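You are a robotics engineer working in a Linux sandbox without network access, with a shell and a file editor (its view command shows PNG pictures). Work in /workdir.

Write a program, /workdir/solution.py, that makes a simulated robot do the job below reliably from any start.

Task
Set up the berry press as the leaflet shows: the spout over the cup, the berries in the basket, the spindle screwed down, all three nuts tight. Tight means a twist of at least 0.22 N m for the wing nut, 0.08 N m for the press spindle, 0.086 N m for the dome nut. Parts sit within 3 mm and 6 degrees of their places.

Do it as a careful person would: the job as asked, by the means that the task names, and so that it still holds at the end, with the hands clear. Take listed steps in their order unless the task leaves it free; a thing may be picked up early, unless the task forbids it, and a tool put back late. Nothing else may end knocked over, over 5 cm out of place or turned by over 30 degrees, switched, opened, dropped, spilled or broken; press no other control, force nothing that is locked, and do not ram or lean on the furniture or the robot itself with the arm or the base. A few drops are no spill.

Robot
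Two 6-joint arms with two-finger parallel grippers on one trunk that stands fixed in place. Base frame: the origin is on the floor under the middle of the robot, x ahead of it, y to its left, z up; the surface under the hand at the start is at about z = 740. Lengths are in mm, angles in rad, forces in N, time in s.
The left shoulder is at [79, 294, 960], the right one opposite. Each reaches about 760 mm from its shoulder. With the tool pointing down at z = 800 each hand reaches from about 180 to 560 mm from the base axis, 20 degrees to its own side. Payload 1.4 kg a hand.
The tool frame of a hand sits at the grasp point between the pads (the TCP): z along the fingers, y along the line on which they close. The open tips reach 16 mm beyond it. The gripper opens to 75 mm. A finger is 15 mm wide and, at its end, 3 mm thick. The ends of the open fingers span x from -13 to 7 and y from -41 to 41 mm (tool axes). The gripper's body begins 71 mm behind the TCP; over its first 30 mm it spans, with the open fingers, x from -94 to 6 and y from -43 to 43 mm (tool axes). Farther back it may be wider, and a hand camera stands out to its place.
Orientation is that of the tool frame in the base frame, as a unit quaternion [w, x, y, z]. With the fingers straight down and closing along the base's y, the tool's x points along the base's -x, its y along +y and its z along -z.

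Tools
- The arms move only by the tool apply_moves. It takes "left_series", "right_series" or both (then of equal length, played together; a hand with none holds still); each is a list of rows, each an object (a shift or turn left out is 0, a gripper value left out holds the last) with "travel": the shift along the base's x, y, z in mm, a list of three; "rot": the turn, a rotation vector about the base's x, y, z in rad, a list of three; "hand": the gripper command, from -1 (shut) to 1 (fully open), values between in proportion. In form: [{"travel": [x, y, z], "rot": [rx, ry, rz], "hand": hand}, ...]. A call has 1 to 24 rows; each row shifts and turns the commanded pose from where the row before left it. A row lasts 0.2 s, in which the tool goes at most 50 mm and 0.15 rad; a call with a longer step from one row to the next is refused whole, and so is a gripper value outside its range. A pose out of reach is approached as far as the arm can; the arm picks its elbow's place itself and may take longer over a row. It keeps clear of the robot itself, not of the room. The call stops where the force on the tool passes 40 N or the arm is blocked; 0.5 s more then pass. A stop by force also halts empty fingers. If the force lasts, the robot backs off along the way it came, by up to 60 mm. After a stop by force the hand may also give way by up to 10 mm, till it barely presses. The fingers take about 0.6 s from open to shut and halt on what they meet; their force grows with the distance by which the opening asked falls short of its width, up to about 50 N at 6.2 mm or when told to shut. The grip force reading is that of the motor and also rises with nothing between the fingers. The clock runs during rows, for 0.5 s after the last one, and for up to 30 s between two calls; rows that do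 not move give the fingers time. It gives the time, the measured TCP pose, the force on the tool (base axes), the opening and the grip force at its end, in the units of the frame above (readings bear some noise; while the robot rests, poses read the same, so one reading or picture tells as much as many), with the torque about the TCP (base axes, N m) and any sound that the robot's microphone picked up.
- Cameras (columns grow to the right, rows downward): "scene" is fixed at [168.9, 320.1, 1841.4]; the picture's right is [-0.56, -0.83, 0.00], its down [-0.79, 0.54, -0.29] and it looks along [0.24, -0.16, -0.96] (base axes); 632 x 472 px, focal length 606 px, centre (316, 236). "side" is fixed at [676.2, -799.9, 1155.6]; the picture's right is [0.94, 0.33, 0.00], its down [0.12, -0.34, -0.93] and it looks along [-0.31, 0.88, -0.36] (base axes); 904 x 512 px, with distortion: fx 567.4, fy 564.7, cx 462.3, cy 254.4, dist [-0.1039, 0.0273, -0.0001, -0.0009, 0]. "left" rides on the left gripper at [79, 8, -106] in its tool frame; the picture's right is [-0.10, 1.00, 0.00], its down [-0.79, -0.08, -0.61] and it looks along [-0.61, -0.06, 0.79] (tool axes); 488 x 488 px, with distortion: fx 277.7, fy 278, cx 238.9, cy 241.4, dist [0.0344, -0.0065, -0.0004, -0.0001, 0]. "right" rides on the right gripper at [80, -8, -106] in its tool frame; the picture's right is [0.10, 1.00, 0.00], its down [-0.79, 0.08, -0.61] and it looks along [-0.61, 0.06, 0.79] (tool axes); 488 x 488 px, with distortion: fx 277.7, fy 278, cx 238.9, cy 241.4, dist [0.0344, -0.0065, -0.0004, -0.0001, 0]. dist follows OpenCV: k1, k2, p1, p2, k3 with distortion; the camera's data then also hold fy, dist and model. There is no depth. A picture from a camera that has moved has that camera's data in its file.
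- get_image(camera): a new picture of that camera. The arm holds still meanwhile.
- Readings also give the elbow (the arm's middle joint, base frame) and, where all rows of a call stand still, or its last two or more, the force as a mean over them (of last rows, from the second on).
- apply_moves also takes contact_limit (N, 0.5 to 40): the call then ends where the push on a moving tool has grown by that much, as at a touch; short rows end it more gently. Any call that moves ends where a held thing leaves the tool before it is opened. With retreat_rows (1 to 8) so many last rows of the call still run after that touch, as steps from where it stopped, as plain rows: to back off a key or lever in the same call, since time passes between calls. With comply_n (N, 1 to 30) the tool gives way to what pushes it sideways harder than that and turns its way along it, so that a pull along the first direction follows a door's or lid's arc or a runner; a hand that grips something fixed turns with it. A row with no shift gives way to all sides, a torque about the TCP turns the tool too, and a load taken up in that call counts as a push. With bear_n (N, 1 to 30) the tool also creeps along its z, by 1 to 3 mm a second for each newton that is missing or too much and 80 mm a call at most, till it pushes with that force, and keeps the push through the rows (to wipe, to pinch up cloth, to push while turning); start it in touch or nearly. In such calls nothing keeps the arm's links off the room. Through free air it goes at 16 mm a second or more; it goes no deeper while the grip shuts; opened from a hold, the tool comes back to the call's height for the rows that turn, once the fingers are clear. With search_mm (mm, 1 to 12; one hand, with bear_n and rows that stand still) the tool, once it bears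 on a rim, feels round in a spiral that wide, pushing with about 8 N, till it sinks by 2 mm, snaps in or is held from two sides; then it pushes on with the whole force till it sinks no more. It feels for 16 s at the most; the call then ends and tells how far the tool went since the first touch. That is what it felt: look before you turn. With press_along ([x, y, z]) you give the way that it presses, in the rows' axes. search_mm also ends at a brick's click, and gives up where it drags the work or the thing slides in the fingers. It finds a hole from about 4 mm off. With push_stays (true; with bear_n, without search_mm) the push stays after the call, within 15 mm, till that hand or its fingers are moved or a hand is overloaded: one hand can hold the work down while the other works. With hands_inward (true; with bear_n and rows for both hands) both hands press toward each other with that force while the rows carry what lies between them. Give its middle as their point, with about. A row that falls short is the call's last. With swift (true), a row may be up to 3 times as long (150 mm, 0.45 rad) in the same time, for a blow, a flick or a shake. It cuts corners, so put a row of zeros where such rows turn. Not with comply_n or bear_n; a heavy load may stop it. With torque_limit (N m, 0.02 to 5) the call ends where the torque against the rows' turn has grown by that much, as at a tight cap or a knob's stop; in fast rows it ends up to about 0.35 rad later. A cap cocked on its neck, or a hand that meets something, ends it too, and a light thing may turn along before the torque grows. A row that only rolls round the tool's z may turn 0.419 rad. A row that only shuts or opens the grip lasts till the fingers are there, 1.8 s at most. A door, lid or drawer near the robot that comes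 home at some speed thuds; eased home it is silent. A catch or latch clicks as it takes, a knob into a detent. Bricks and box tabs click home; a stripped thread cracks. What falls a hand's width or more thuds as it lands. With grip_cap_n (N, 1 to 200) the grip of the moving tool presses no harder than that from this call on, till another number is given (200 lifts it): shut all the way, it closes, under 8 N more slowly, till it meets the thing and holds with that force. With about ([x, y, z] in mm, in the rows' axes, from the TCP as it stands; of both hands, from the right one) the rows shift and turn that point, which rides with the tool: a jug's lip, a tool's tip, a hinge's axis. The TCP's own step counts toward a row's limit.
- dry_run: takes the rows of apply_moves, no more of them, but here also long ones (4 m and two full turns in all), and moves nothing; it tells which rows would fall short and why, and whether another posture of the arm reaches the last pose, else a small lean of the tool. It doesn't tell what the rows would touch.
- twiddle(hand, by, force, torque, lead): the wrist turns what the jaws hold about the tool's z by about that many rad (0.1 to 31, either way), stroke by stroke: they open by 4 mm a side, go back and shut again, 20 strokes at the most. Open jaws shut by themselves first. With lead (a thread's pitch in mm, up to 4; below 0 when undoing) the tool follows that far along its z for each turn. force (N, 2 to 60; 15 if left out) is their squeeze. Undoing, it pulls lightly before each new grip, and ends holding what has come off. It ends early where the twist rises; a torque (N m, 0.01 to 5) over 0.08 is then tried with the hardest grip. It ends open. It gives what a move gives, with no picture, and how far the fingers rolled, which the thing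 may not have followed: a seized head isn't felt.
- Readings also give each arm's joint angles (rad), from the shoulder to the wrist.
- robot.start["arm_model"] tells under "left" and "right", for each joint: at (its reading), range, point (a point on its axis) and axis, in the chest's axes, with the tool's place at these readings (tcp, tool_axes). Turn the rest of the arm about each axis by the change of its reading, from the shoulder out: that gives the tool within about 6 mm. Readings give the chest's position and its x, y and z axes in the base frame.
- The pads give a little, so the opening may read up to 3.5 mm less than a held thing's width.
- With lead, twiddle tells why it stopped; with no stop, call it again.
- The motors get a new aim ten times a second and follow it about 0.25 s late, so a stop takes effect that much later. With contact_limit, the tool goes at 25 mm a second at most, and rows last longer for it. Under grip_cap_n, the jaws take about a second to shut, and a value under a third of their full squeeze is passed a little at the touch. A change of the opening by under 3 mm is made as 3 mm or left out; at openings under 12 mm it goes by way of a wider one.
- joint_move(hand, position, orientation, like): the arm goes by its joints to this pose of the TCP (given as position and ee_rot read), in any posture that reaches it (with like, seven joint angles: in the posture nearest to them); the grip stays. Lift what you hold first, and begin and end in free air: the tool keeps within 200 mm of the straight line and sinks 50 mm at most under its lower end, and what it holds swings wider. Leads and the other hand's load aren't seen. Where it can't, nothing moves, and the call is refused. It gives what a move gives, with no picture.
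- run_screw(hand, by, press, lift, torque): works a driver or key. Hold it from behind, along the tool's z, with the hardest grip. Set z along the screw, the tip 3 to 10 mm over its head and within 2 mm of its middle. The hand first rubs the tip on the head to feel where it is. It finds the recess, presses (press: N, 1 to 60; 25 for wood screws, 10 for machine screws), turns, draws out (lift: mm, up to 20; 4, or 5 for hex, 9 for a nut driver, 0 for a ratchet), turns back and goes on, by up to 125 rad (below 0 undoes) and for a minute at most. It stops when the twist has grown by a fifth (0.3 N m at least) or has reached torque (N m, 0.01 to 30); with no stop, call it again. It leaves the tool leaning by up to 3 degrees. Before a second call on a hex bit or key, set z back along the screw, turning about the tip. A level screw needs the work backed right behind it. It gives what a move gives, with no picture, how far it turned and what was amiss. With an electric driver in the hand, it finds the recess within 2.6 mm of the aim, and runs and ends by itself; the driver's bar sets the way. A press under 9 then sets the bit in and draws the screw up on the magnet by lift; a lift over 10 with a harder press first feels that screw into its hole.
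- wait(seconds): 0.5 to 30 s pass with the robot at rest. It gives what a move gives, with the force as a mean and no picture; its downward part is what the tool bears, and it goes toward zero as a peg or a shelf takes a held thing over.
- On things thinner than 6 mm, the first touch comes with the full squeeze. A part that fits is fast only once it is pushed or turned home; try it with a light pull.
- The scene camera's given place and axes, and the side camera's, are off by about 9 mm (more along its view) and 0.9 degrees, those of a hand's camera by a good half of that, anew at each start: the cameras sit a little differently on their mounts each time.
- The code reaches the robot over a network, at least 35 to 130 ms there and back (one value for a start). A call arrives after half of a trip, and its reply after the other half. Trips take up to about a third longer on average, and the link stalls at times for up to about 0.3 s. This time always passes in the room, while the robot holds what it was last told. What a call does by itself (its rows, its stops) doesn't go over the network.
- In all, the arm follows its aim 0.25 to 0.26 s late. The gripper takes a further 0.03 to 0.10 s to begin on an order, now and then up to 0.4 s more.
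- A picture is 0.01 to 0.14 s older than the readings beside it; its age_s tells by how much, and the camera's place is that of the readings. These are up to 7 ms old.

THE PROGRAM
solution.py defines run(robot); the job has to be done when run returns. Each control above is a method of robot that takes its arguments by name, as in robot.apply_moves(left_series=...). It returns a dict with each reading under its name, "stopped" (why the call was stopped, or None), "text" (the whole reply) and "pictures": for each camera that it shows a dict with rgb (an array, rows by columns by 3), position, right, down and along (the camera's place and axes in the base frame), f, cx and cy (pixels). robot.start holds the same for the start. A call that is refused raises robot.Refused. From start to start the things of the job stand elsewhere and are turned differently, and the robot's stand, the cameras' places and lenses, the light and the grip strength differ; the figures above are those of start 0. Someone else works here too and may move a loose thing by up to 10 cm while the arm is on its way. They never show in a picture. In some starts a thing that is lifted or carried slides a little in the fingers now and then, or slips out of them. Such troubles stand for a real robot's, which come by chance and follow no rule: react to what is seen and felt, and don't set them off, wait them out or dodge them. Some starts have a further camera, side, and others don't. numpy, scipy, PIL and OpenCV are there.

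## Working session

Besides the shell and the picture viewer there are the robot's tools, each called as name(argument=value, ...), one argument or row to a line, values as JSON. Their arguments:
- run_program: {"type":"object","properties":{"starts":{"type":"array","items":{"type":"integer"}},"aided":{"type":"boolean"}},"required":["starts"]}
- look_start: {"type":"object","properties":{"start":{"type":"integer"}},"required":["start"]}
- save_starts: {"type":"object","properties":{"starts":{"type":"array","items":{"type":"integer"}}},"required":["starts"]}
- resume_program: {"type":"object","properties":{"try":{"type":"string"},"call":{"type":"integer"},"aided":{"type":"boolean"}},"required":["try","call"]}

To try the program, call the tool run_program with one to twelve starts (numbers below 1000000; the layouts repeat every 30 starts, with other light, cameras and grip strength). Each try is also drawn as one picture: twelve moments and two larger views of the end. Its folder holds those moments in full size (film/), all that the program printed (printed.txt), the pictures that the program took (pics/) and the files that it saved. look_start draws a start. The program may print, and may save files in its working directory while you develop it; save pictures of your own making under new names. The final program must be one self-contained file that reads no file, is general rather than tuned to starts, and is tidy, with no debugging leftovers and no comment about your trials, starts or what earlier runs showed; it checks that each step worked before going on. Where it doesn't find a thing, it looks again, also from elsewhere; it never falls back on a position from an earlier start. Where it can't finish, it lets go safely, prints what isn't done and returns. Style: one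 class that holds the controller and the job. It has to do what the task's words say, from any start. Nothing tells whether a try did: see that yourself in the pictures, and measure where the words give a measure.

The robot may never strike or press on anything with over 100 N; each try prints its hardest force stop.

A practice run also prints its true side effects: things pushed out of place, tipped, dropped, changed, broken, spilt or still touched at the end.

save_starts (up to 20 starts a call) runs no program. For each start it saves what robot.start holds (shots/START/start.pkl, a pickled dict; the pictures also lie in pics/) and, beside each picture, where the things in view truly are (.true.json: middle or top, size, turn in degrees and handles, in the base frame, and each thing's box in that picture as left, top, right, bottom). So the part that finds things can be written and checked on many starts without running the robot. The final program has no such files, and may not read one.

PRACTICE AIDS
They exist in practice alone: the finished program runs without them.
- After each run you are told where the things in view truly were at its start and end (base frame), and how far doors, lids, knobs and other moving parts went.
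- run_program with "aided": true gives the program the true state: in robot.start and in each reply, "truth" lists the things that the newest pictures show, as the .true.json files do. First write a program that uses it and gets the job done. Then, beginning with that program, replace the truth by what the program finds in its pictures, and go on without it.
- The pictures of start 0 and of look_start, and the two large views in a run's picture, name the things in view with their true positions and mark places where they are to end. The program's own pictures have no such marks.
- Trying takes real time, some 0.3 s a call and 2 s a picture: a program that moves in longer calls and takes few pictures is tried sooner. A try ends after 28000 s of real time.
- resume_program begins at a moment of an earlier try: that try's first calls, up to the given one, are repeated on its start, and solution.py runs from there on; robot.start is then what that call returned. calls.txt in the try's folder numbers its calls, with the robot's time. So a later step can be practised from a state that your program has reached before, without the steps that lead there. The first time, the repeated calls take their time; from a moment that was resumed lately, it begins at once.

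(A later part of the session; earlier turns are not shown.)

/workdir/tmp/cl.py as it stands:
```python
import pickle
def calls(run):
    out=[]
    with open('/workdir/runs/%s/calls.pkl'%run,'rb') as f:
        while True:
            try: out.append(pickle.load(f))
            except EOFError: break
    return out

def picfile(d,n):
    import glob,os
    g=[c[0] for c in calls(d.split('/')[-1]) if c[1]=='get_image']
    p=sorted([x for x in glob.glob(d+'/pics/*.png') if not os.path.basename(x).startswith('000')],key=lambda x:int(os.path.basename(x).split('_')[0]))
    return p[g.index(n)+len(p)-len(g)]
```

```bash
cd /workdir && cat src/p3_vision.py
```

```text
# ---------------------------------------------------------------- pictures

class View:
    """A picture with the pose of its camera, and the means to fit known solids to it."""

    def __init__(self, picture, T=None):
        axes = np.stack([picture["right"], picture["down"], picture["along"]], 1)
        self.T = pose(rot_nearest(axes), picture["position"]) if T is None else T
        self.focal = np.array([picture["f"], picture.get("fy", picture["f"])])
        self.centre = np.array([picture["cx"], picture["cy"]])
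        self.dist = np.array(picture.get("dist", np.zeros(5)), float)
        self.rgb = np.asarray(picture["rgb"])
        self.smooth = cv2.GaussianBlur(self.rgb.astype(np.float32), (0, 0), 0.6)
        self.blockers = [([ROBOT], pose())]
        self.strengths, self.levels = None, {}

    def coarser(self, factor):
        """The same view with pixels that are about this many times as large."""
        factor = 1.3 ** max(round(np.log(factor) / np.log(1.3)), 0)
        if factor not in self.levels:
            view = self.levels[factor] = copy(self)
            view.smooth = cv2.resize(self.smooth, None, fx=1 / factor, fy=1 / factor, interpolation=cv2.INTER_AREA)
            view.focal, view.centre, view.strengths = self.focal / factor, (self.centre + 0.5) / factor - 0.5, None
        self.levels[factor].T = self.T
        return self.levels[factor]

    def project(self, points):
        local = (np.asarray(points, float) - self.T[:3, 3]) @ self.T[:3, :3]
        depth = np.maximum(local[..., 2], 1e-3)
        x, y = local[..., 0] / depth, local[..., 1] / depth
        r = np.minimum(x * x + y * y, 3)
        k1, k2, p1, p2, k3 = self.dist
        g = 1 + r * (k1 + r * (k2 + r * k3))
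        u, v = x * g + 2 * p1 * x * y + p2 * (r + 2 * x * x), y * g + p1 * (r + 2 * y * y) + 2 * p2 * x * y
        return np.stack([u, v], -1) * self.focal + self.centre

    def inside(self, pixels, margin=3):
        return ((pixels > margin) & (pixels < np.array(self.smooth.shape[1::-1]) - 1 - margin)).all(-1)

    def tints(self, points):
        """Brightness, redness and blueness, as logarithms, toward a grid of points; NaN beyond the picture."""
        pixels = self.project(points).astype(np.float32)
        red, green, blue = np.moveaxis(np.log(cv2.remap(self.smooth, pixels, None, cv2.INTER_LINEAR) + 10), -1, 0)
        return np.where(self.inside(pixels)[..., None], np.stack([green, red - green, blue - green], -1), np.nan)

    def behind(self, things, points):
        """Which of the points are hidden by any of the things, given as (solids, pose)."""
        hit = np.zeros(points.shape[:-1], bool)
        for solids, T in things:
            back = inv(T)
            hit[~hit] = hidden(solids, apply(back, points[~hit]), apply(back, self.T[:3, 3]))
        return hit

    def samples(self, solids, T, others=()):
        """The visible edge points of solids at T: points, pixels, normals in the picture, weights."""
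        eye = self.T[:3, 3]
        local_eye = apply(inv(T), eye)
        rows = np.vstack([solid.edges(local_eye) for solid in solids])
        points = apply(T, rows[:, :3])
        pixels = self.project(points)
        seen = self.inside(pixels) & ((points - eye) @ self.T[:3, 2] > 15)
        seen[seen] = ~self.behind([(solids, T), *self.blockers, *others], points[seen])
        rows, pixels = rows[seen], pixels[seen]
        tangent = self.project(apply(T, rows[:, :3] + 0.2 * rows[:, 3:6])) - pixels
        length = norm(tangent, axis=1) + 1e-9
        normals = np.stack([tangent[:, 1], -tangent[:, 0]], 1) / length[:, None]
        return points[seen], pixels, normals, rows[:, 6] * np.minimum(5 * length, 1)

    def nearest_edges(self, pixels, normals, spread):
        """For each pixel, how far along its normal the likeliest edge lies, and how clear it is."""
        reach = np.ceil(2.2 * spread)
        steps = np.arange(-reach - 0.5, reach + 0.6, 0.5)
        colour = 0
        for aside in (-1.2, 0, 1.2):
            grid = pixels[:, None] + steps[:, None] * normals[:, None] + aside * (normals[:, None, ::-1] * (-1, 1))
            colour = colour + cv2.remap(self.smooth, grid.astype(np.float32), None, cv2.INTER_LINEAR,
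                                        borderMode=cv2.BORDER_REPLICATE) / 3
        slope = (colour[:, 2:] - colour[:, :-2]) / (colour.mean(1, keepdims=True) + 15)
        grey = slope.mean(2, keepdims=True)
        g = np.sqrt(grey[..., 0] ** 2 + 3 * ((slope - grey) ** 2).sum(2))
        left, mid, right, steps = g[:, :-2], g[:, 1:-1], g[:, 2:], steps[2:-2]
        peak = mid * ((mid >= left) & (mid > right))
        best = np.arange(len(g)), (peak / (peak + 0.12) * np.exp(-0.5 * (steps / spread) ** 2)).argmax(1)
        bend = np.minimum(left[best] - 2 * mid[best] + right[best], -1e-6)
        distance = steps[best[1]] + 0.25 * np.clip((left[best] - right[best]) / bend, -1, 1)
        return distance, peak[best] ** 2 / (peak[best] ** 2 + 0.07 ** 2)

    def fit(self, solids, T, mean, covariance, others=(), spreads=(3, 2, 1.5, 1.2, 1, 1)):
        """Refines the pose T, given the covariance of its offset from mean.

        Returns the pose, the covariance that is left, and the share of the visible edges that was
        found. Edges may all seem a little too far out or in, which is allowed for as a seventh unknown.
        """
        prior = np.zeros((7, 7))
        prior[:6, :6], prior[6, 6] = inv(covariance), 1 / 0.15 ** 2
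        for spread in spreads:
            points, pixels, normals, weights = self.samples(solids, T, others)
            if len(points) < 12:
                return T, covariance, 0.0
            distance, clear = self.nearest_edges(pixels, normals, spread)
            G = np.stack([((self.project(points + 0.01 * e) - pixels) * normals).sum(1) * 100 for e in np.eye(3)], 1)
            outward = pixels - pixels.mean(0)
            swell = (outward * normals).sum(1) / norm(outward, axis=1).mean()
            J = np.column_stack([G, np.cross(points - T[:3, 3], G), swell])
            x, x0 = np.zeros(7), np.append(offset(T, mean), 0)
            for _ in range(5):
                trust = weights * clear / (1 + (2 * (distance - J @ x) / spread) ** 2) ** 1.5 / spread ** 2
                left = inv(J.T * trust @ J + prior)
                x = left @ (J.T * trust @ distance - prior @ x0)
            T = nudged(T, x[:6])
        found = weights * clear * np.exp(-0.5 * ((distance - J @ x) / 0.8) ** 2)
        return T, left[:6, :6], found.sum() / weights.sum()

    def hunt(self, solids, T, mean, covariance, others):
        """Like fit, for a large thing whose pose is doubtful: the best fit from many leans and turns round T."""
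        leans = np.arange(-5, 5.1, 2.5) * DEG
        poses = [nudged(T, np.array([0, 0, 0, *turn])) for turn in product(leans, leans, leans[::2])]
        found = self.coarser(2.2).search(solids, poses, disc_of_shifts(30, 3, (-16, 0, 16)), others)
        fits = [self.fit(solids, start, mean, covariance, others, (5, 4, 3, 2, 1.5, 1, 1)) for _, start in found[:6]]
        return max(fits, key=lambda fit: fit[2], default=(T, covariance, 0.0))

    def fit_askew(self, solids, T, turn, others):
        """The best fit of solids that may be well aside of the pose T, raised or leaning: (pose, share of edges found)."""
        poses = [turned(T, T[:3, 3], 0.11 * lean) for lean in (0 * UP, *np.eye(3)[:2], *-np.eye(3)[:2])]
        found = self.search(solids, poses, disc_of_shifts(11, 1, (0, 3, 6)), others)
        covariance = np.diag([3, 3, 3, 0.06, 0.06, turn]) ** 2
        fits = [self.fit(solids, start, start, covariance, others)[::2] for _, start in found[:3]]
        return max(fits, key=lambda fit: fit[1], default=(T, 0.0))

    def edge_strengths(self):
        """How clear an edge lies at each pixel, for each of twelve directions of its normal."""
        if self.strengths is None:
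            image = cv2.GaussianBlur(self.smooth, (0, 0), 0.5)
            level = cv2.GaussianBlur(image, (0, 0), 3) + 15
            slopes = [cv2.Sobel(image, cv2.CV_32F, dx, 1 - dx, scale=1 / 8) / level for dx in (1, 0)]
            greys = [s.mean(2, keepdims=True) for s in slopes]
            gx, gy = (np.concatenate([g, 1.73 * (s - g)], 2) for s, g in zip(slopes, greys))
            xx, yy, xy = (gx * gx).sum(2), (gy * gy).sum(2), (gx * gy).sum(2)
            turns = [(float(np.cos(a)), float(np.sin(a))) for a in np.arange(12) * PI / 12]
            across = [np.sqrt(np.maximum(c * c * xx + s * s * yy + 2 * c * s * xy, 0)) for c, s in turns]
            clean = [np.maximum(across[k] - 1.5 * across[k - 6], 0) for k in range(12)]
            self.strengths = np.stack([cv2.GaussianBlur(g / (g + 0.04), (0, 0), 1.0) for g in clean])
        return self.strengths

    def search(self, solids, poses, shifts, others=(), most=160, least=5):
        """The best of the shifts for each of the poses, as (score, pose), the best first."""
        strengths, found = self.edge_strengths(), []
        for T in poses:
            points, _, normals, weights = self.samples(solids, T, others)
            if len(points) < 12:
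                continue
            some = np.linspace(0, len(points) - 1, min(most, len(points))).astype(int)
            bins = np.rint(np.arctan2(normals[some, 1], normals[some, 0]) * 12 / PI).astype(int) % 12
            pixels = np.rint(self.project(points[some] + shifts[:, None])).astype(int)
            u, v = (np.clip(pixels[..., i], 0, strengths.shape[2 - i] - 1) for i in (0, 1))
            scores = strengths[bins, v, u] @ weights[some] / (weights[some].sum() + least)
            found.append((scores.max(), shifted(T, shifts[scores.argmax()])))
        return sorted(found, key=lambda item: -item[0])

    def judge(self, part, T, share, others):
        """The log odds that a part lies at T, from the share of its edges found and the colours in and round it."""
        eye, corners = self.T[:3, 3], apply(T, part.points)
        shadow = eye + (corners - eye) * ((eye[2] - TABLE) / np.maximum(eye[2] - corners[:, 2:], 0.4 * (eye[2] - TABLE)))
        low, high = shadow.min(0)[:2], shadow.max(0)[:2]
        step = max(1.0, (high - low).max() / 70)
        grid = grid_of(flat(*(low + high) / 2, z=TABLE - 1), *(high - low) / 2 + 30 * step, step)
        tints = self.tints(grid)
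        inside, clear = self.behind([(part.solids, T)], grid), np.isfinite(tints[..., 0])
        near = cv2.distanceTransform(np.uint8(~inside), cv2.DIST_L2, 3) * step < 14 + 0.1 * part.radius
        clear[near] &= ~self.behind([*self.blockers, *others], grid[near])
        body, rim = inside & clear, near & ~inside & clear
        if body.sum() < 20 or rim.sum() < 20:
            return -np.inf
        contrast = contrasts(tints)
        alike = likeness(contrast, part.tint)
        stray = norm((contrast[body].mean(0) - part.tint) / ((0.13, 0.022, 0.03) + (0, 0.12, 0.17) * np.abs(part.tint)))
        colours = (5 * alike[body].mean() - 4 * min(alike[rim].sum() / body.sum(), 1) - 1.2 * min(stray, 6)
                   + 4.2 * woodiness(contrast[rim], 0, 0.08).mean() - 5.4)
        return 13.5 * (share - SHARES[part.kind]) + colours * (0.35 if part.kind == "basket" else 1)

    def shown(self, part, T, others):
        """The share of a part at T that is in the picture and behind nothing else."""
        points = apply(T, part.cloud)
        return (self.inside(self.project(points)) & ~self.behind([*self.blockers, *others], points)).mean()

    def grain(self, point):
        """The size of a pixel at a point."""
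        return norm(point - self.T[:3, 3]) / self.focal[0]

    def blobs(self, part, grid, contrast, others, most=10):
        """The places on the table at which the colour is most like a part's, from a grid of contrasts 3 mm apart."""
        scale = max(0.15 * (18 if part.kind == "spindle" else min(part.radius, 25 + 0.25 * part.radius)), 1.33)
        alike = likeness(contrast, part.tint).astype(np.float32)
        middle, n = cv2.GaussianBlur(alike, (0, 0), scale), part.radius / 3 + part.top / 6 + scale
        ways = [np.rint(n * rot_z(k * PI / 12)[:2, 0]).astype(int) for k in range(12)]
        through = np.max([np.minimum(np.roll(middle, way, (0, 1)), np.roll(middle, -way, (0, 1))) for way in ways], 0)
        response = middle - 0.5 * cv2.GaussianBlur(alike, (0, 0), 2.5 * scale) - 0.7 * through
        peaks = (response == cv2.dilate(response, np.ones((int(5 * scale) | 1,) * 2))) & (response > 0.1)
        points, eye = grid[peaks][np.argsort(-response[peaks])], self.T[:3, 3]
        points = points[~self.behind([*self.blockers, *others], points)][:most]
        return eye + (points - eye) * (1 - 0.4 * part.top / (eye[2] - TABLE))

    def match(self, part, point, reach, others):
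        """How a part lies best on the table within reach of a point, and how at quite another turn: (odds, pose)."""
        grain = self.grain(point)
        step, period = max(part.radius / 20, 1.2, grain, reach / 25), 2 * PI / part.yaws
        yaws = np.arange(0, period, min(2 * step / part.radius, 0.25)) if part.yaws < 24 else [0]
        coarse = self.coarser(step / grain / 1.3)
        covariance = np.diag([5, 5, 3, 0.01, 0.01, 0.1 if part.yaws < 24 else 0.001]) ** 2
        found = coarse.search(part.solids, [flat(*point[:2], yaw) @ part.rest for yaw in yaws], disc_of_shifts(reach, step), others, 100)
        matches = []
        while found and len(matches) < 2:
            start = found[0][1]
            T = coarse.fit(part.solids, start, start, covariance, others, (2, 1.5, 1))[0]
            T, _, share = self.fit(part.solids, T, start, covariance, others)
            matches.append((self.judge(part, T, share, others), T))
            if matches[0][0] < -2:
                break
            if part.kind == "pan" and len(matches) == 1:
                return self.spouts(part, T, covariance, others)
            found = [item for item in found if abs(wrap(offset(item[1], T)[5], period)) > period / 4]
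        return matches

    def match_near(self, part, T, others):
        """How a part lies best close to the pose T, which may be a little off in every way: (odds, pose)."""
        turns = np.arange(-2, 3) * 0.05 if part.yaws < 24 else [0]
        found = self.search(part.solids, [turned(T, T[:3, 3], turn * UP) for turn in turns], disc_of_shifts(24, 1.5, (-6, 0, 6)), others)
        if not found:
            return -np.inf, T
        covariance = np.diag([12, 12, 4, 0.02, 0.02, 0.1 if part.yaws < 24 else 0.001]) ** 2
        T, _, share = self.fit(part.solids, found[0][1], T, covariance, others)
        odds = max(self.judge(part, T, share, others), 20 * (share - 0.68))
        return odds - 3 * (part.kind == "pan"), T

    def shows_colour(self, part, points, others):
        """Whether those of a grid of points on a part that are in view mostly have its colour."""
        wood = wood_tint(self.tints(grid_of(flat(*points[0, 0, :2]), 240, 240, 8)))
        tints = self.tints(points)[~self.behind([*self.blockers, *others], points)][:, 1:] - wood
        tints = tints[np.isfinite(tints[:, 0])]
        dbg("   colour", len(tints), np.median(tints, 0) if len(tints) else None)
        return len(tints) > 25 and np.median(tints @ unit(part.tint[1:])) > 0.5 * norm(part.tint[1:])

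    def spout_turns(self, pan, T, span, others):
        """A pan whose bowl lies at T, turned by up to span: (score of the spout's edges, pose), the best first."""
        turns = [T @ pose(rot_z(yaw)) for yaw in np.arange(-span, span, min(span / 25, 0.04))]
        return self.search(pan.solids[1:], turns, np.zeros((1, 3)), [*others, (pan.solids[:1], T)], least=40)

    def spouts(self, pan, T, covariance, others):
        """Matches for a pan whose bowl lies at T, with the two likeliest turns of its spout."""
        found, matches = self.spout_turns(pan, T, PI, others), []
        while found and len(matches) < 2:
            T, _, share = self.fit(pan.solids, found[0][1], found[0][1], covariance, others)
            matches.append((min(self.judge(pan, T, share, others), 0.5 + 30 * max(found[0][0] - 0.15, 0)), T))
            found = [item for item in found if abs(offset(item[1], T)[5]) > 0.5]
        return matches


def disc_of_shifts(radius, step, heights=(0,)):
    ticks = np.arange(-(radius // step), radius // step + 1) * step
    return np.array([(x, y, z) for x in ticks for y in ticks for z in heights if np.hypot(x, y) <= radius], float)


def grid_of(T, half_x, half_y, step):
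    """Points on the x-y plane of the pose T, rows along x and columns along y."""
    x, y = np.meshgrid(np.arange(-half_x, half_x + 1, step), np.arange(-half_y, half_y + 1, step), indexing="ij")
    return apply(T, np.stack([x, y, 0 * x], -1))


def wood_tint(tints):
    """The table's redness and blueness in this light, from tints that mostly show it."""
    tint = np.array(WOOD)
    for spread in (0.12, 0.07, 0.05, 0.05):
        weights = woodiness(tints, tint, spread)
        tint = (np.nansum(tints[..., 1:] * weights[..., None], (0, 1)) + WOOD) / (weights.sum() + 1)
    return tint


def woodiness(tints, tint, spread=0.05):
    """How much each of the tints is like the table's, from 0 to 1."""
    return np.nan_to_num(np.exp(-0.5 * (((tints[..., 1:] - tint) / (0.7 * spread, spread)) ** 2).sum(-1)))


def contrasts(tints):
    """A grid of tints less those of the bare table round each."""
    weights = woodiness(tints, wood_tint(tints))[..., None] + 1e-9
    sums = np.dstack([np.nan_to_num(tints) * weights, weights])
    sums = cv2.resize(cv2.GaussianBlur(sums[::2, ::2], (0, 0), 6), sums.shape[1::-1]) + 0.01 * sums.sum((0, 1)) / weights.sum()
    return tints - sums[..., :3] / sums[..., 3:]


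def likeness(contrast, tint):
    """How likely each contrast is to come from a thing of this tint, rather than from the table or something else."""
    spread, grain = (0.35, 0.045, 0.06) + (0, 0.35, 0.4) * np.abs(tint), np.array([0.15, 0.025, 0.035])
    own = np.exp(-0.5 * (((contrast - tint) / spread) ** 2).sum(-1))
    table = np.exp(-0.5 * ((contrast / grain) ** 2).sum(-1)) * (spread / grain).prod()
    return np.nan_to_num(own / (own + table + 0.03))


def find_table(view, step=6):
    """The spot of the table top, with its x pointing away from the robot, from its colour and its edges."""
    tint = wood_tint(view.tints(grid_of(flat(520, 0), 160, 350, step)))
    rows, columns = (2 * TABLE_HALF / step).astype(int)
    best = (-np.inf,)
    for yaw in np.arange(-75, 75, 1.0) * DEG:
        grid = grid_of(flat(0, 0, yaw) @ pose(p=(550, 0, 0)), 600, 1000, step)
        tints = view.tints(grid)
        votes = np.where(np.isnan(tints[..., 0]), 0, np.minimum(woodiness(tints, tint), 0.4) - 0.1)
        score = cv2.blur(votes, (columns, rows), borderType=cv2.BORDER_CONSTANT)
        for axis, length, apart in ((0, (columns, 2), rows), (1, (2, rows), columns)):
            slope = np.nan_to_num(norm(np.gradient(tints * (1, 2, 2), axis=axis), axis=2))
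            edge = cv2.blur(np.minimum(slope, 0.15), length, borderType=cv2.BORDER_CONSTANT)
            score += 0.25 * (np.roll(edge, apart // 2, axis) + np.roll(edge, -apart // 2, axis))
        best = max(best, (score.max(), *grid.reshape(-1, 3)[score.argmax(), :2], yaw))
    return np.array(best[1:])
```

```bash
cd /workdir && sed -n 60,207p src/p2_models.py && cat dev/hooks.py && cat tmp/plansim.py
```

```text
SHARES = {"frame": 0.25, "cup": 0.32, "pan": 0.3, "disc": 0.35, "basket": 0.36, "berries": 0.33, "plate": 0.37, "yoke": 0.27,
          "wing": 0.3, "spindle": 0.29, "handle": 0.28, "dome": 0.38, "leaflet": 0.17, "holder": 0.28}

# The order in which the kinds are sought in a picture: the plainest first, and together those that may be mixed up.
ROUNDS = [["frame"], ["leaflet"], ["yoke", "holder", "handle", "berries", "pan"], ["cup", "plate", "disc", "wing", "dome"],
          ["basket", "spindle"]]

# Sections of a finger in the tool frame: z and thickness at its front, x, y and z of its back edge.
FINGER = [(15, 2.95, 5.1, 0.06, 15), (8, 4.27, -3.5, 0.04, 14.42), (-2, 6.0, -10.56, 0.15, 7.37),
          (-12, 7.85, -16.35, 0.19, 1.09), (-28, 14.51, -24.57, 0.78, -7.79),
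          (-44, 21.21, -32.81, 1.35, -16.75), (-56, 26.01, -40.34, 1.82, -25.32)]
ROBOT = Hull(STAND * list(product((-1, 1), repeat=3)))
RAIL = Hull([(x, y, z) for x in (-94, 9) for y in (-110, 110) for z in (-100, -55)])


def finger_solids(gap, pad=0.0):
    """Both fingers at this opening; with pad, widened by that much to mask what lies near them."""
    solids = []
    for s in (-1, 1):
        cuts = [np.array([(7.09, s * (gap / 2 + thick + pad), z + pad), (xb, s * (gap / 2 + yb - pad), zb + pad),
                          (7.09, s * (gap / 2 + 0.39 - 0.06 * z - pad), z + pad)]) for z, thick, xb, yb, zb in FINGER]
        if pad:
            cuts.append(cuts[-1] + [(0, 0, -2), (-30, 0, -32), (0, 0, -2)])
            solids += [Hull(np.vstack(cuts[:4])), Hull(np.vstack(cuts[3:]))]
            continue
        for a, b in zip(cuts, cuts[1:]):
            lines = [line(p, q, w, 1.5) for p, q, w in zip(a, b, (1, 1, 0.3))]
            solids.append(Hull(np.vstack([a, b]), lines + [line(a[0], a[2], 3, 1.5)] * (a is cuts[0])))
    return solids


def pinch(point, heading, tilt, depth):
    """The tool's pose that has the middle of the pads at point, and the tips depth below it."""
    R = aim(0, tilt)
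    ahead, _, height = R @ np.transpose([(7.1, 0, -20), (7.1, 0, 15.3), (-3.5, 0, 14.4), (-11, 0, 7), (-11, 0, -20)])
    tip = height.argmin()
    level = height[tip] + depth
    middle = np.mean([np.interp(level, height[tip::way], ahead[tip::way]) for way in (1, -1)])
    return pose(rot_z(heading), point) @ pose(R, (-middle, 0, -level))


class Grip:
    """A way to pinch a part as it lies on the table.

    The pads go to one of the points, at one of the headings and tilts (in degrees), and the tips reach
    depth below it; grounded tips then rest on something. The hand comes in open by width + spare.
    """

    def __init__(self, points, headings, depth, width, spare=22, squeeze=200, grounded=True, risk=0,
                 tilts=(-25, -12, 0, 15, 25, 35, 42, 48, 52)):
        self.width, self.spare, self.squeeze, self.grounded, self.risk = width, spare, squeeze, grounded, risk
        self.height, self.open = points[0][2], min(width + spare, 75)
        self.pinches = np.array([pinch(point, np.arctan2(point[1], point[0]) * (width == 3) + heading * DEG, tilt * DEG, depth)
                                 for point in points for heading in headings for tilt in tilts])
        self.grasps = self.strains = None

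    def fits(self, gap):
        """Whether the fingers, shut to this opening, have the part between them."""
        return max(self.width - 5, 0.8) < gap < self.width + 4


FAR = dict(grounded=False, tilts=(25, 40, 48, 53, 57, 59, 61))
RIM = [48.5 * rot_z(a * DEG)[:, 0] + 14 * UP for a in range(-45, 226, 15)]
COLLAR = 12.5

# For each part: how many turns leave it alike, its weight, the grip that sets it in its place,
# and shallow or askew grips that only serve to bring it nearer.
HANDLING = {
    "cup": (24, 0.5, Grip([(0, 0, 22)], [0], 13, 44, 20, 25, False)),
    "pan": (1, 2.1, Grip(RIM, [-90, 90], 7.5, 3, grounded=False)),
    "disc": (24, 0.2, Grip([(0, 0, 5.5)], [0], 5.5, 53, 20)),
    "basket": (24, 1.5, Grip([(0, 0, 50)], [0], 13, 60, 15, 25, False)),
    "berries": (24, 0.4, Grip([(0, 0, 29)], [0], 6, 47, 24, 5, False)),
    "plate": (24, 0.7, Grip([(0, 0, 21)], [0], 11.5, 20, 18), Grip([(0, 0, 27)], [0], 7, 20, **FAR)),
    "yoke": (2, 4.6, Grip([(x, 0, 9) for x in (0, -30, 30, -60, 60, -84, 84)], [0], 9, 24),
             Grip([(0, 0, 18.5)], range(45, 136, 9), 3, 24, 14, tilts=FAR["tilts"])),
    "wing": (2, 0.2, Grip([(0, 0, 5.5)], [0], 5.5, 18.4), Grip([(0, 0, 5.5)], [-36, -18, 18, 36], 5.5, 18.4, 26),
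             *[Grip([(-16.5 - x, 0, 16)], range(-30, 31, 10), 4, 4, risk=0.6 * x, **FAR) for x in (0, 3, 5.5)]),
    "spindle": (24, 1.0, Grip([(COLLAR, 0, 12)], [0, 180], 12, 26, tilts=(-36, -25, -12, 0, 15, 30, 42, 48, 52)),
                Grip([(COLLAR, 0, 12)], [-22, 22, 158, 202], 12, 26, 28),
                Grip([(COLLAR - 1.3, 0, 23)], [*range(-120, -59, 10), *range(60, 121, 10)], 3, 12, **FAR)),
    "handle": (4, 0.5, Grip([(0, 0, 5.5)], [45], 5.5, 27.8, 18)),
    "dome": (24, 0.2, Grip([(0, 0, 6)], [0], 6, 19)),
}

# The leaflet's steps: the part that each one sits on and its place from there, the heights above
# that place at which it enters and at which it is let go, and how far it may lie aside.
Step = namedtuple("Step", "on place entry release play")
STEPS = {
    "cup": Step(None, (0, RING_Y, 12), 3.5, 0, 1.5),
    "pan": Step(None, (0, 0, PLATTER), 6.3, 0, 1.5),
    "disc": Step("pan", (0, 0, 4), 6.8, 0, 1.5),
    "basket": Step("disc", (0, 0, 0), 9.2, 0, 1.5),
    "berries": Step("basket", (0, 0, 9.2), 58, 40, 5),
    "plate": Step("basket", (0, 0, 50.5), 16.5, 0, 1.5),
    "yoke": Step(None, (0, 0, SHOULDER), POST_TOP - SHOULDER, 0, 1.5),
    "wing 1": Step(None, (-POST_X, 0, SHOULDER + 15.5), 12.4, 7.8, 1.5),
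    "wing 2": Step(None, (POST_X, 0, SHOULDER + 15.5), 12.4, 7.8, 1.5),
    "spindle": Step(None, (0, 0, SHOULDER - 12), 32.2, 24.3, 1.5),
    "handle": Step("spindle", (0, 0, 56.1), 17.9, 0, 1.5),
    "dome": Step("spindle", (0, 0, 66.9), 7.1, 7.1, 1.5),
}

# A thread's pitch, the twist that makes it tight, the height on the part at which the fingers
# turn it, and the opening at which they go round it.
Thread = namedtuple("Thread", "pitch tight grip open")
THREADS = {"wing": Thread(1.25, 0.22, 7, 50), "spindle": Thread(6.0, 0.08, 48, 40), "dome": Thread(1.25, 0.086, 6, 33)}
RESTS = {"spindle": pose(rot_y(81.6 * DEG), (-37, 0, 6.5))}


class Part:
    """A thing on the table. It lies at spot (x, y, yaw), sits at seat in the frame, or is in a hand."""

    def __init__(self, name, slot):
        self.name, self.kind, self.slot = name, name.split()[0], slot
        self.solids, self.rest = SOLIDS[self.kind], RESTS.get(self.kind, pose())
        self.step, self.enough = STEPS.get(name), {"frame": 0.42, "cup": 0.42, "berries": 0.27, "spindle": 0.25}.get(name, 0.33)
        self.spot = self.seat = None
        self.trust, self.caught = 0.0, False
        self.points = np.vstack([solid.edges(eye)[:, :3] for solid in self.solids for eye in 900 * np.eye(3)])
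        self.cloud = self.points[::len(self.points) // 90 + 1]
        self.size, self.centre = norm(self.points, axis=1).max(), self.points.mean(0)
        self.top = apply(self.rest, self.points)[:, 2].max()
        self.radius = norm(apply(self.rest, self.points)[:, :2], axis=1).max()
        self.tint = np.array(TINTS[self.kind])
        self.turns, self.weight, *self.grips = HANDLING.get(self.kind, (24 if name == "holder" else 1, 0))
        self.grip = self.grips[0] if self.grips else None
        self.yaws = 1 if self.kind in RESTS else self.turns
        self.alike = np.array([pose(rot_z(2 * PI * k / self.turns)) for k in range(self.turns)])
        for grip in self.grips:
            grip.grasps = self.alike[:None if grip is self.grip else self.yaws] @ (inv(self.rest) @ grip.pinches)[:, None]
            grip.strains = (self.weight * np.cross(grip.pinches[:, :3, 3], grip.pinches[:, :3, 1])[:, 2] / 170) ** 2 + grip.risk

    def footprint(self, T):
        """Evenly spaced points round the outline that the part has from above at the pose T."""
        corners = cv2.convexHull(apply(T, self.points)[:, :2].astype(np.float32))[:, 0] @ (1, 1j)
        corners = np.append(corners, corners[0])
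        marks = np.append(0, np.cumsum(np.abs(np.diff(corners))))
        return planar(np.interp(np.linspace(0, marks[-1], int(marks[-1] / 25) + 9)[1:], marks, corners))

    def spot_at(self, T):
        """The spot of the part at the pose T, turned as little from its known spot as its symmetry allows."""
        T, known = T @ inv(self.rest), 0 if self.spot is None else self.spot[2]
        return np.array([*T[:2, 3], known + wrap(yaw_of(T) - known, 2 * PI / self.yaws) * (self.yaws < 24)])

    def lift(self, grip):
        """How far above its hold the hand hovers on the table."""
        return max(45.0, self.top - grip.height + 35)

import sys, pickle, time, os, traceback
ORDER = list(STEPS)
np.set_printoptions(precision=2, suppress=True, linewidth=200)
sys.stdout = open('out.txt', 'w', buffering=1)
NAMES = {'berry press frame': 'frame', 'enamel juice cup': 'cup', 'spouted juice pan': 'pan', 'grooved drain disc': 'disc',
         'perforated press basket': 'basket', 'muslin berry parcel': 'berries', 'pressing plate': 'plate', 'press yoke': 'yoke',
         'cross handle': 'handle', 'wing nut': 'wing', 'press spindle': 'spindle', 'dome nut': 'dome', 'spindle holder': 'holder', 'leaflet': 'leaflet'}
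def truth_spots(things):
    out = {}
    for t in things:
        k = NAMES.get(t['name'], t['name']); c = np.array(t['centre']); R = rot_z(t['yaw'] * DEG)
        if k == 'wing': k = 'wing 2' if 'wing 1' in out else 'wing 1'
        p = c + R @ [0, {'frame': 34, 'pan': 16}.get(k, 0), 0]
        out[k] = np.array([p[0], p[1], (t['yaw'] - 90 * (k == 'spindle')) * DEG])
    return out
class Counting:
    def __init__(s, robot): s.r = robot; s.n = 0; s.start = robot.start; s.Refused = robot.Refused; s.log = []; s.truth = robot.start.get('truth'); s.t = 0
    def __getattr__(s, k):
        f = getattr(s.r, k)
        def g(**kw):
            r = f(**kw); s.n += 1
            if 'truth' in r and r['truth']: s.truth = r['truth']
            s.t = r.get('time_s', s.t)
            with open('calls.pkl', 'ab') as fh: pickle.dump((s.n, k, kw, {a: b for a, b in r.items() if a != 'pictures'}), fh)
            if r.get('stopped'): print('   !! call', s.n, k, 'stopped:', r['stopped'])
            snd = [l for l in r.get('text', '').split('\n') if 'sound' in l or 'heard' in l]
            if snd: print('   !! call', s.n, snd)
            return r
        return g
def overlay(view, items, name, sc=2):
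    im = cv2.resize(view.rgb[:, :, ::-1], None, fx=sc, fy=sc, interpolation=cv2.INTER_CUBIC)
    for px, col in zip(items, [(0, 255, 0), (255, 255, 0), (255, 0, 255), (0, 255, 255)] * 5):
        for u, v in px:
            cv2.circle(im, (int(((u + .5) * sc - .5) * 16), int(((v + .5) * sc - .5) * 16)), 9, col, -1, cv2.LINE_AA, 4)
    os.makedirs('ov', exist_ok=True); cv2.imwrite('ov/%s.jpg' % name, im, [1, 88])
def show(x): return np.r_[x[:3], np.array(x[3:]) / DEG].round(2)
def _true_rel(j, part, T):
    if not j.robot.truth or part.spot is not None: return ''
    th = [t for t in j.robot.truth if NAMES.get(t['name']) == part.kind]; F = truth_spots(j.robot.truth).get('frame')
    if not th or F is None or getattr(j, '_seen', None) is None: return ''
    mid = {'pan': (0, -16, 10)}.get(part.kind, (0, 0, part.points[:, 2].max() / 2))
    mine = apply(inv(j._seen) @ T, mid); t = min(th, key=lambda t: norm(apply(inv(flat(*F)), t['centre']) - mine))
    return 'ERR %s tilt %s' % (j._seen[:3, :3] @ (mine - apply(inv(flat(F[0], F[1], F[2] + wrap(yaw_of(j._seen) - F[2]).clip(-0.009, 0.009))), t['centre'])), t['tilt'])
_lap = BerryPress.look_at_press
def _lap2(j, arm, name=None):
    j._seen = None; v, j._seen = _lap(j, arm, name); return v, j._seen
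BerryPress.look_at_press = _lap2
def _note(j, view, part, T, others, share, x, chi):
    if not hasattr(view, 'tag'): view.tag = '%04d' % j.robot.n; view.items = []
    view.items.append(view.samples(part.solids, T, others)[1]); overlay(view, view.items, view.tag)
    print('   see', view.tag, part.name, 'share %.2f chi %.1f' % (share, chi), show(x), _true_rel(j, part, T))
    os.makedirs('fits', exist_ok=True)
    with open('fits/%s.pkl' % view.tag, 'ab') as f:
        pickle.dump(dict(part=part.name, T=T, cam=view.T, share=share, tools=[(a.name, a.tool(), a.gap, a.load and a.load.name) for a in j.arms],
                         others={p.name: j.pose_of(p) for p in j.parts.values()}, seated=[p.name for p in j.parts.values() if p.seat is not None]), f)
BerryPress.note = _note
def save_state(j, name, **extra):
    d = {k: v for k, v in vars(j).items() if not callable(v) and k not in ('robot', 'reply', 'parts', 'arms', 'left', 'right', 'frame')}
    parts = {k: {a: v for a, v in vars(p).items() if a not in ('solids', 'grip', 'grips', 'cloud', 'grasps', 'size', 'points', 'step', 'enough', 'alike', 'top', 'radius', 'tint', 'weight', 'centre')} for k, p in j.parts.items()}
    class P(pickle.Pickler):
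        def persistent_id(s, o): return o.name if isinstance(o, (Arm, Part)) else [(p.name, p.grips.index(o) if o in p.grips else 0) for p in j.parts.values() if o in p.grips or p.name == 'dome'][0] if isinstance(o, Grip) else None
    os.makedirs('ck', exist_ok=True)
    with open('ck/%s.pkl' % name, 'wb') as f: P(f).dump((d, [dict(vars(a)) for a in j.arms], parts, extra, j.robot.n))
    print('CHECKPOINT', name, 'call', j.robot.n, 't', j.robot.t)
def load_state(j, run, name):
    import glob
    class U(pickle.Unpickler):
        def persistent_load(s, k): return j.parts[k[0]].grips[k[1]] if isinstance(k, tuple) else j.left if k == 'left' else j.right if k == 'right' else j.parts[k]
    d, arms, parts, extra, n = U(open(sorted(glob.glob('/workdir/runs/%s*/ck/%s.pkl' % (run, name)))[0], 'rb')).load()
    vars(j).update(d); j.robot.n = n
    for a, v in zip(j.arms, arms): vars(a).update(v)
    if 'yoke' not in parts or ('yoke_solids' in globals() and parts['yoke']['seat'] is not None and name not in ('x',) and ('_done' in name and ORDER.index(name[:-5]) >= ORDER.index('yoke') or any(parts[k]['seat'] is not None for k in ('wing 1',)))):
        j.frame.solids = SOLIDS['frame'] + yoke_solids(SHOULDER); j.parts.pop('yoke', None); parts.pop('yoke', None)
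    for k, v in parts.items(): vars(j.parts[k]).update({a: b for a, b in v.items() if a != 'grip'})
    return extra
def true_of(j, *names, cam='scene'):
    j.robot.get_image(camera=cam)
    for t in j.robot.truth:
        if NAMES.get(t['name']) in names: print('   TRUE', {k: v for k, v in t.items() if k not in ('box', 'size')})
def dbg(*a):
    if a and a[0] == 'DONE': save_state(a[2], a[1] + '_done'); print('cpu %.0f' % time.process_time())
    else: print(*a)
exec(open('/workdir/tmp/dry.py').read())
class Sim(BerryPress):
    def say(s,*a): s.log.append(' '.join(str(x) for x in a))
    def travel(s,arm,goal,gap=None):
        c,nar=s.route(arm,goal,max(gap or 0,arm.gap)); p,w=s.resample(arm,c,10,.1); r=s.room(arm,p,max(gap or 0,arm.gap)).min()
        if r<1 or nar: s.say('(tight %.0f)'%r)
        arm.q=arm.solve(goal); arm.gap=gap or arm.gap
    def take(s,arm,part,grip,grasp):
        s.make_way(arm); T=s.pose_of(part); s.travel(arm,shifted(T@grasp,part.lift(grip)*UP),grip.open)
        arm.q=arm.solve(shifted(T@grasp,.5*part.lift(grip)*UP)); arm.load,arm.grip,arm.load_pose,arm.gap=part,grip,inv(grasp),grip.width; part.spot=None
        s.say(part.name+':'+arm.name[0]+'%.0f'%(np.arctan2(-(T@grasp)[2,0],-(T@grasp)[2,2])/DEG)+'L'*(grip is not part.grip)); return True
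    def put_down(s,arm,T,tool):
        s.travel(arm,shifted(tool,18*UP)); p=arm.load; arm.load=None; L=T@inv(p.rest); p.spot=np.array([*L[:2,3],yaw_of(L)]); arm.q=arm.solve(shifted(tool,p.lift(arm.grip)*UP)); s.say('>')
    def draw(s,pull):
        arm=pull.arm; s.make_way(arm); s.travel(arm,shifted(s.post_hold(arm,apply(s.pose_of(s.frame),(pull.post,0,0))),50*UP),44)
        s.frame.spot=s.towed(s.frame.spot,pull.post,pull.heading,np.array(min(pull.length,140))); s.say('PULL%.0f'%min(pull.length,140))
        arm.q=arm.solve(shifted(s.post_hold(arm,apply(s.pose_of(s.frame),(pull.post,0,0))),50*UP))
    def work_in(s,arm,yaw):
        tool=s.pose_of(s.frame)@s.seat_for(arm.load)@pose(rot_z(yaw))@inv(arm.load_pose); s.travel(arm,shifted(tool,(arm.load.step.entry+11)*UP))
        tool=shifted(tool,arm.load.step.release*UP); arm.q=arm.solve(tool); g=s.room(arm,[arm.q],arm.grip.width+9,load=False)[0]
        s.say('@%.0f'%(np.arctan2(-tool[2,0],-tool[2,2])/DEG)+('(room %.0f)'%g)*bool(g<-1))
    def let_go(s,arm,spare,rise):
        arm.load=None; arm.gap+=spare; T=shifted(arm.tool(),rise*UP)
        arm.q=arm.solve(T if arm.slack(T)>0 else shifted(arm.tool(),15*UP))
    def inspect(s,part,arm=None): return np.zeros(5)
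    def screw_down(s,part):
        arm,hold,lo,hi=s.screwing_hold(part); s.say('S%s%.0f'%(arm.name[0],(hi-lo)/DEG)); part.seat=s.seat_for(part)
import builtins
dbg=lambda *a:None
def sim(st,prep=None):
    j=Sim(Fake(st)); j.log=[]
    for k,s in truth_spots(truth(st)).items(): j.parts[k].spot=s; j.parts[k].trust=9
    corners=apply(j.table,[(*c,0) for c in (TABLE_HALF-35)*list(product((-1,1),repeat=2))])
    j.area=np.vstack([corners[:,:2],*[p.footprint(j.pose_of(p)) for p in j.standing()]])
    if prep: prep(j)
    t=time.time()
    try:
        for a in j.arms: j.park(a)
        for n in STEPS:
            for a in j.arms: a.tried=[]
            j.mount(j.parts[n])
    except Trouble as e: j.say('TROUBLE',n,e)
    print(st,'%.0fs'%(time.time()-t),' '.join(j.log),flush=True)
if __name__=='__main__':
    for st in eval(sys.argv[1]): sim(st)
```

```bash
cd /workdir && cat tmp/t64.py && cat dev/replay.py && cat tmp/t66.py
```

```text
exec(open('/workdir/dev/replay.py').read())
M=current(); globals().update({k:v for k,v in M.items() if k[0]!='_'})
import re
pic=pickle.load(open('/workdir/shots/0/start.pkl','rb'))['pictures']['left']
rows=[]
for d in sorted(glob.glob('/workdir/runs/04[89]_*')):
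    L=open(d+'/out.txt').read().split('\n')
    for i,l in enumerate(L):
        if l.startswith('PLAN') and ' last ' in l:
            name=l[5:].split(' left')[0].split(' right')[0]; lean=float(l.split('lean')[1].split()[1]); side='left' if ' left ' in l else 'right'
            k=i+1
            while k<len(L) and not L[k].startswith(('PLAN','CHECK','Trouble','SCREW')): k+=1
            seg=L[i:k]; pecks=sum(s.startswith('   work in') for s in seg)
            lu=[n for n,s in enumerate(seg) if s.startswith('   line up')]
            if not lu: continue
            e=seg[lu[-1]-1] if 'ERR' in seg[lu[-1]-1] else seg[lu[-1]-2]
            m=re.match(r'   see (\d+) .*ERR \[(.*?)\]',e)
            if not m: continue
            tag=m.group(1); err=np.array(m.group(2).split(),float)
            with open(d+'/fits/%s.pkl'%tag,'rb') as f: r=pickle.load(f)
            if r['part']!='frame': continue
            tool,gap=[(t[1],t[2]) for t in r['tools'] if t[0]==side][0]
            v=View(pic,r['cam']); v.blockers.append((finger_solids(gap,1.2)+[RAIL],tool))
            others=[(SOLIDS[n.split()[0]],T) for n,T in r['others'].items() if T is not None and n!='frame']
            sol=SOLIDS['frame']+(yoke_solids(SHOULDER) if 'yoke' not in r['others'] else [])
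            pts,px,nr,w=v.samples(sol,r['T'],others)
            G=np.stack([((v.project(pts+0.01*e)-px)*nr).sum(1)*100 for e in np.eye(3)],1)
            c=r['others'][name][:3,3]
            J=np.column_stack([G,np.cross(pts-c,G)]); info=J.T*w@J*0.3+np.diag(1/np.array([10,10,10,.03,.03,.03])**2)
            sd=np.sqrt(np.diag(inv(info)))
            rows.append((w.sum(),name,lean,d[-12:],pecks,err,sd[:3],r['share'],sum('RECAL' in s for s in seg)))
for r in sorted(rows,key=lambda r:r[0])[:60]: print('%.0f'%r[0],*r[1:7],'%.2f'%r[7],r[8])
print(len(rows))
# exec this. replay(run, ck, until) -> j in the state just after call `until` (old=True: the run's own code, then state moved into the current code)
import sys,os,json,glob,pickle,io,contextlib,numpy as np,cv2
exec(open('/workdir/tmp/cl.py').read())
class Stop(BaseException): pass
class Refused(Exception): pass
def loadpic(f):
    d=json.load(open(f[:-4]+'.json')); d['rgb']=cv2.imread(f)[:,:,::-1].copy(); return d
class Fake:
    Refused=Refused
    def __init__(s,run):
        s.d=glob.glob('/workdir/runs/%s*'%run)[0]; s.C={c[0]:c for c in calls(s.d.split('/')[-1])}; s.n=0; s.until=1e9; s.t=0; s.truth=None
        st=int(s.d.split('start')[-1]); s.start=pickle.load(open('/workdir/shots/%d/start.pkl'%(st%30),'rb'))
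        g=[n for n,c in s.C.items() if c[1]=='get_image']
        p=sorted([x for x in glob.glob(s.d+'/pics/*.png') if not os.path.basename(x).startswith('000')],key=lambda x:int(os.path.basename(x).split('_')[0]))
        s.pics=dict(zip(g[::-1],p[::-1]))
    def reply(s,n):
        _,k,kw,r=s.C[n]; r=dict(r)
        if k=='get_image': r['pictures']={kw['camera']:loadpic(s.pics[n])}
        if r.get('truth'): s.truth=r['truth']
        s.t=r.get('time_s',s.t); return r
    def __getattr__(s,k):
        def g(**kw):
            if s.n>=s.until: raise Stop()
            if s.C[s.n+1][1]!=k:
                if k=='joint_move': raise Refused()
                raise RuntimeError('diverged at %d: %s vs %s'%(s.n+1,k,s.C[s.n+1][1]))
            s.n+=1; return s.reply(s.n)
        return g
def module(src):
    src=src.replace("sys.stdout = open('out.txt', 'w', buffering=1)","").replace("BerryPress.note = _note","")
    M={'__name__':'m'}; exec(compile(src,'m','exec'),M); M['dbg']=lambda *a: print(*a) if a[0]!='DONE' else None; return M
def current():
    return module(''.join(open(f).read() for f in sorted(glob.glob('/workdir/src/p*.py')))+open('/workdir/dev/hooks.py').read())
def state(M,run,ck,fake=None):
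    r=fake or Fake(run); ft=M['find_table']; M['find_table']=lambda v:(0,0,0); j=M['BerryPress'](r); M['find_table']=ft
    M['load_state'](j,run,ck); n=r.n
    while r.C[n][1]=='get_image': n-=1
    j.reply=r.reply(n); return j
def replay(run,ck,until,name=None,quiet=True):
    """stops when the code asks for call until+1; saves checkpoint `name` (default c<until>)"""
    r=Fake(run); M=module(open(r.d+'/solution.py').read()); j=state(M,run,ck,r); r.until=until
    todo=list(M['STEPS']); todo=todo[todo.index(ck[:-5])+1:] if ck!='survey' else todo
    with contextlib.redirect_stdout(io.StringIO() if quiet else sys.stdout):
        try:
            for p in todo: j.persist(j.mount,j.parts[p])
        except Stop: pass
        here=os.getcwd(); os.chdir(r.d); M['save_state'](j,name or 'c%d'%until); os.chdir(here)
def at(M,run,call):
    """current code, in the state just after `call` of the run"""
    d=glob.glob('/workdir/runs/%s*'%run)[0]
    if not os.path.exists(d+'/ck/c%d.pkl'%call):
        cks=[(int(l.split(' call ')[1].split()[0]),l[11:].split(' call')[0]) for l in open(d+'/out.txt') if l.startswith('CHECKPOINT')]
        replay(run,max(c for c in cks if c[0]<=call)[1],call)
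    return state(M,run,'c%d'%call)
def draw(view,items,f='/workdir/tmp/a.jpg',sc=2):
    im=cv2.resize(view.rgb[:,:,::-1],None,fx=sc,fy=sc,interpolation=cv2.INTER_CUBIC)
    for px,col in zip(items,[(0,255,0),(255,255,0),(255,0,255),(0,255,255)]*5):
        for u,v in px: cv2.circle(im,(int(((u+.5)*sc-.5)*16),int(((v+.5)*sc-.5)*16)),10,col,-1,cv2.LINE_AA,4)
    if f: cv2.imwrite(f,im,[1,88])
    return im
exec(open('/workdir/dev/replay.py').read())
M=current(); globals().update({k:v for k,v in M.items() if k[0]!='_'})
def P(p,q):
    w,*v=unit(np.array(q,float)); return pose(rot_exp(2*np.arctan2(norm(v),w)*unit(np.array(v))),p)
rows=[];stops=[]
for d in sorted(glob.glob('/workdir/runs/04[89]_*')):
    cmd={}; prev={}
    for n,k,kw,r in calls(d.split('/')[-1]):
        if k=='get_image': continue
        s=[x for x in kw if x.endswith('_series')]; side=s[0][:-7] if s else kw['hand']; arm=Arm(side,None) if side not in globals() else globals()[side]; globals()[side]=arm
        meas=P(r[side+'_position'],r[side+'_ee_rot']); qm=np.delete(r[side+'_joint angles'],2)
        if k=='joint_move': cmd[side]=P(kw['position'],kw['orientation']); prev[side]=qm; continue
        if side not in cmd: continue
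        qs=[]; T=cmd[side]
        for row in kw[s[0]]:
            T=nudged(T,np.array(row['travel']+row['rot'])); qs.append(arm.inverse(T))
        qs=np.array(qs); st=r.get('stopped')
        if st and 'torque' not in st and 'left the' not in st: stops.append((d[-12:],n,st[:75],'q3 plan min %.2f end %.2f meas %.2f'%(qs[:,2].min(),qs[-1,2],qm[2]),len(qs),np.round(np.sum([x['travel'] for x in kw[s[0]]],0))))
        if st or SHORT in r['text']: cmd[side]=meas
        else: cmd[side]=T; rows.append((qs[:,2].min(),qs[-1,2],qm[2],norm(r[side+'_contact_force'])))
        prev[side]=qm
rows=np.array(rows)
for lo,hi in ((0,.4),(.4,.45),(.45,.5),(.5,.55),(.55,.6),(.6,.7),(.7,.9),(.9,3)):
    m=(rows[:,1]>=lo)&(rows[:,1]<hi)
    if m.any(): e=rows[m,2]-rows[m,1]; print(lo,hi,m.sum(),'err mean %.3f min %.3f max %.3f'%(e.mean(),e.min(),e.max()),'force %.0f %.0f'%(rows[m,3].mean(),rows[m,3].max()))
for s in stops[:22]+stops[-2:]: print(*s)
```

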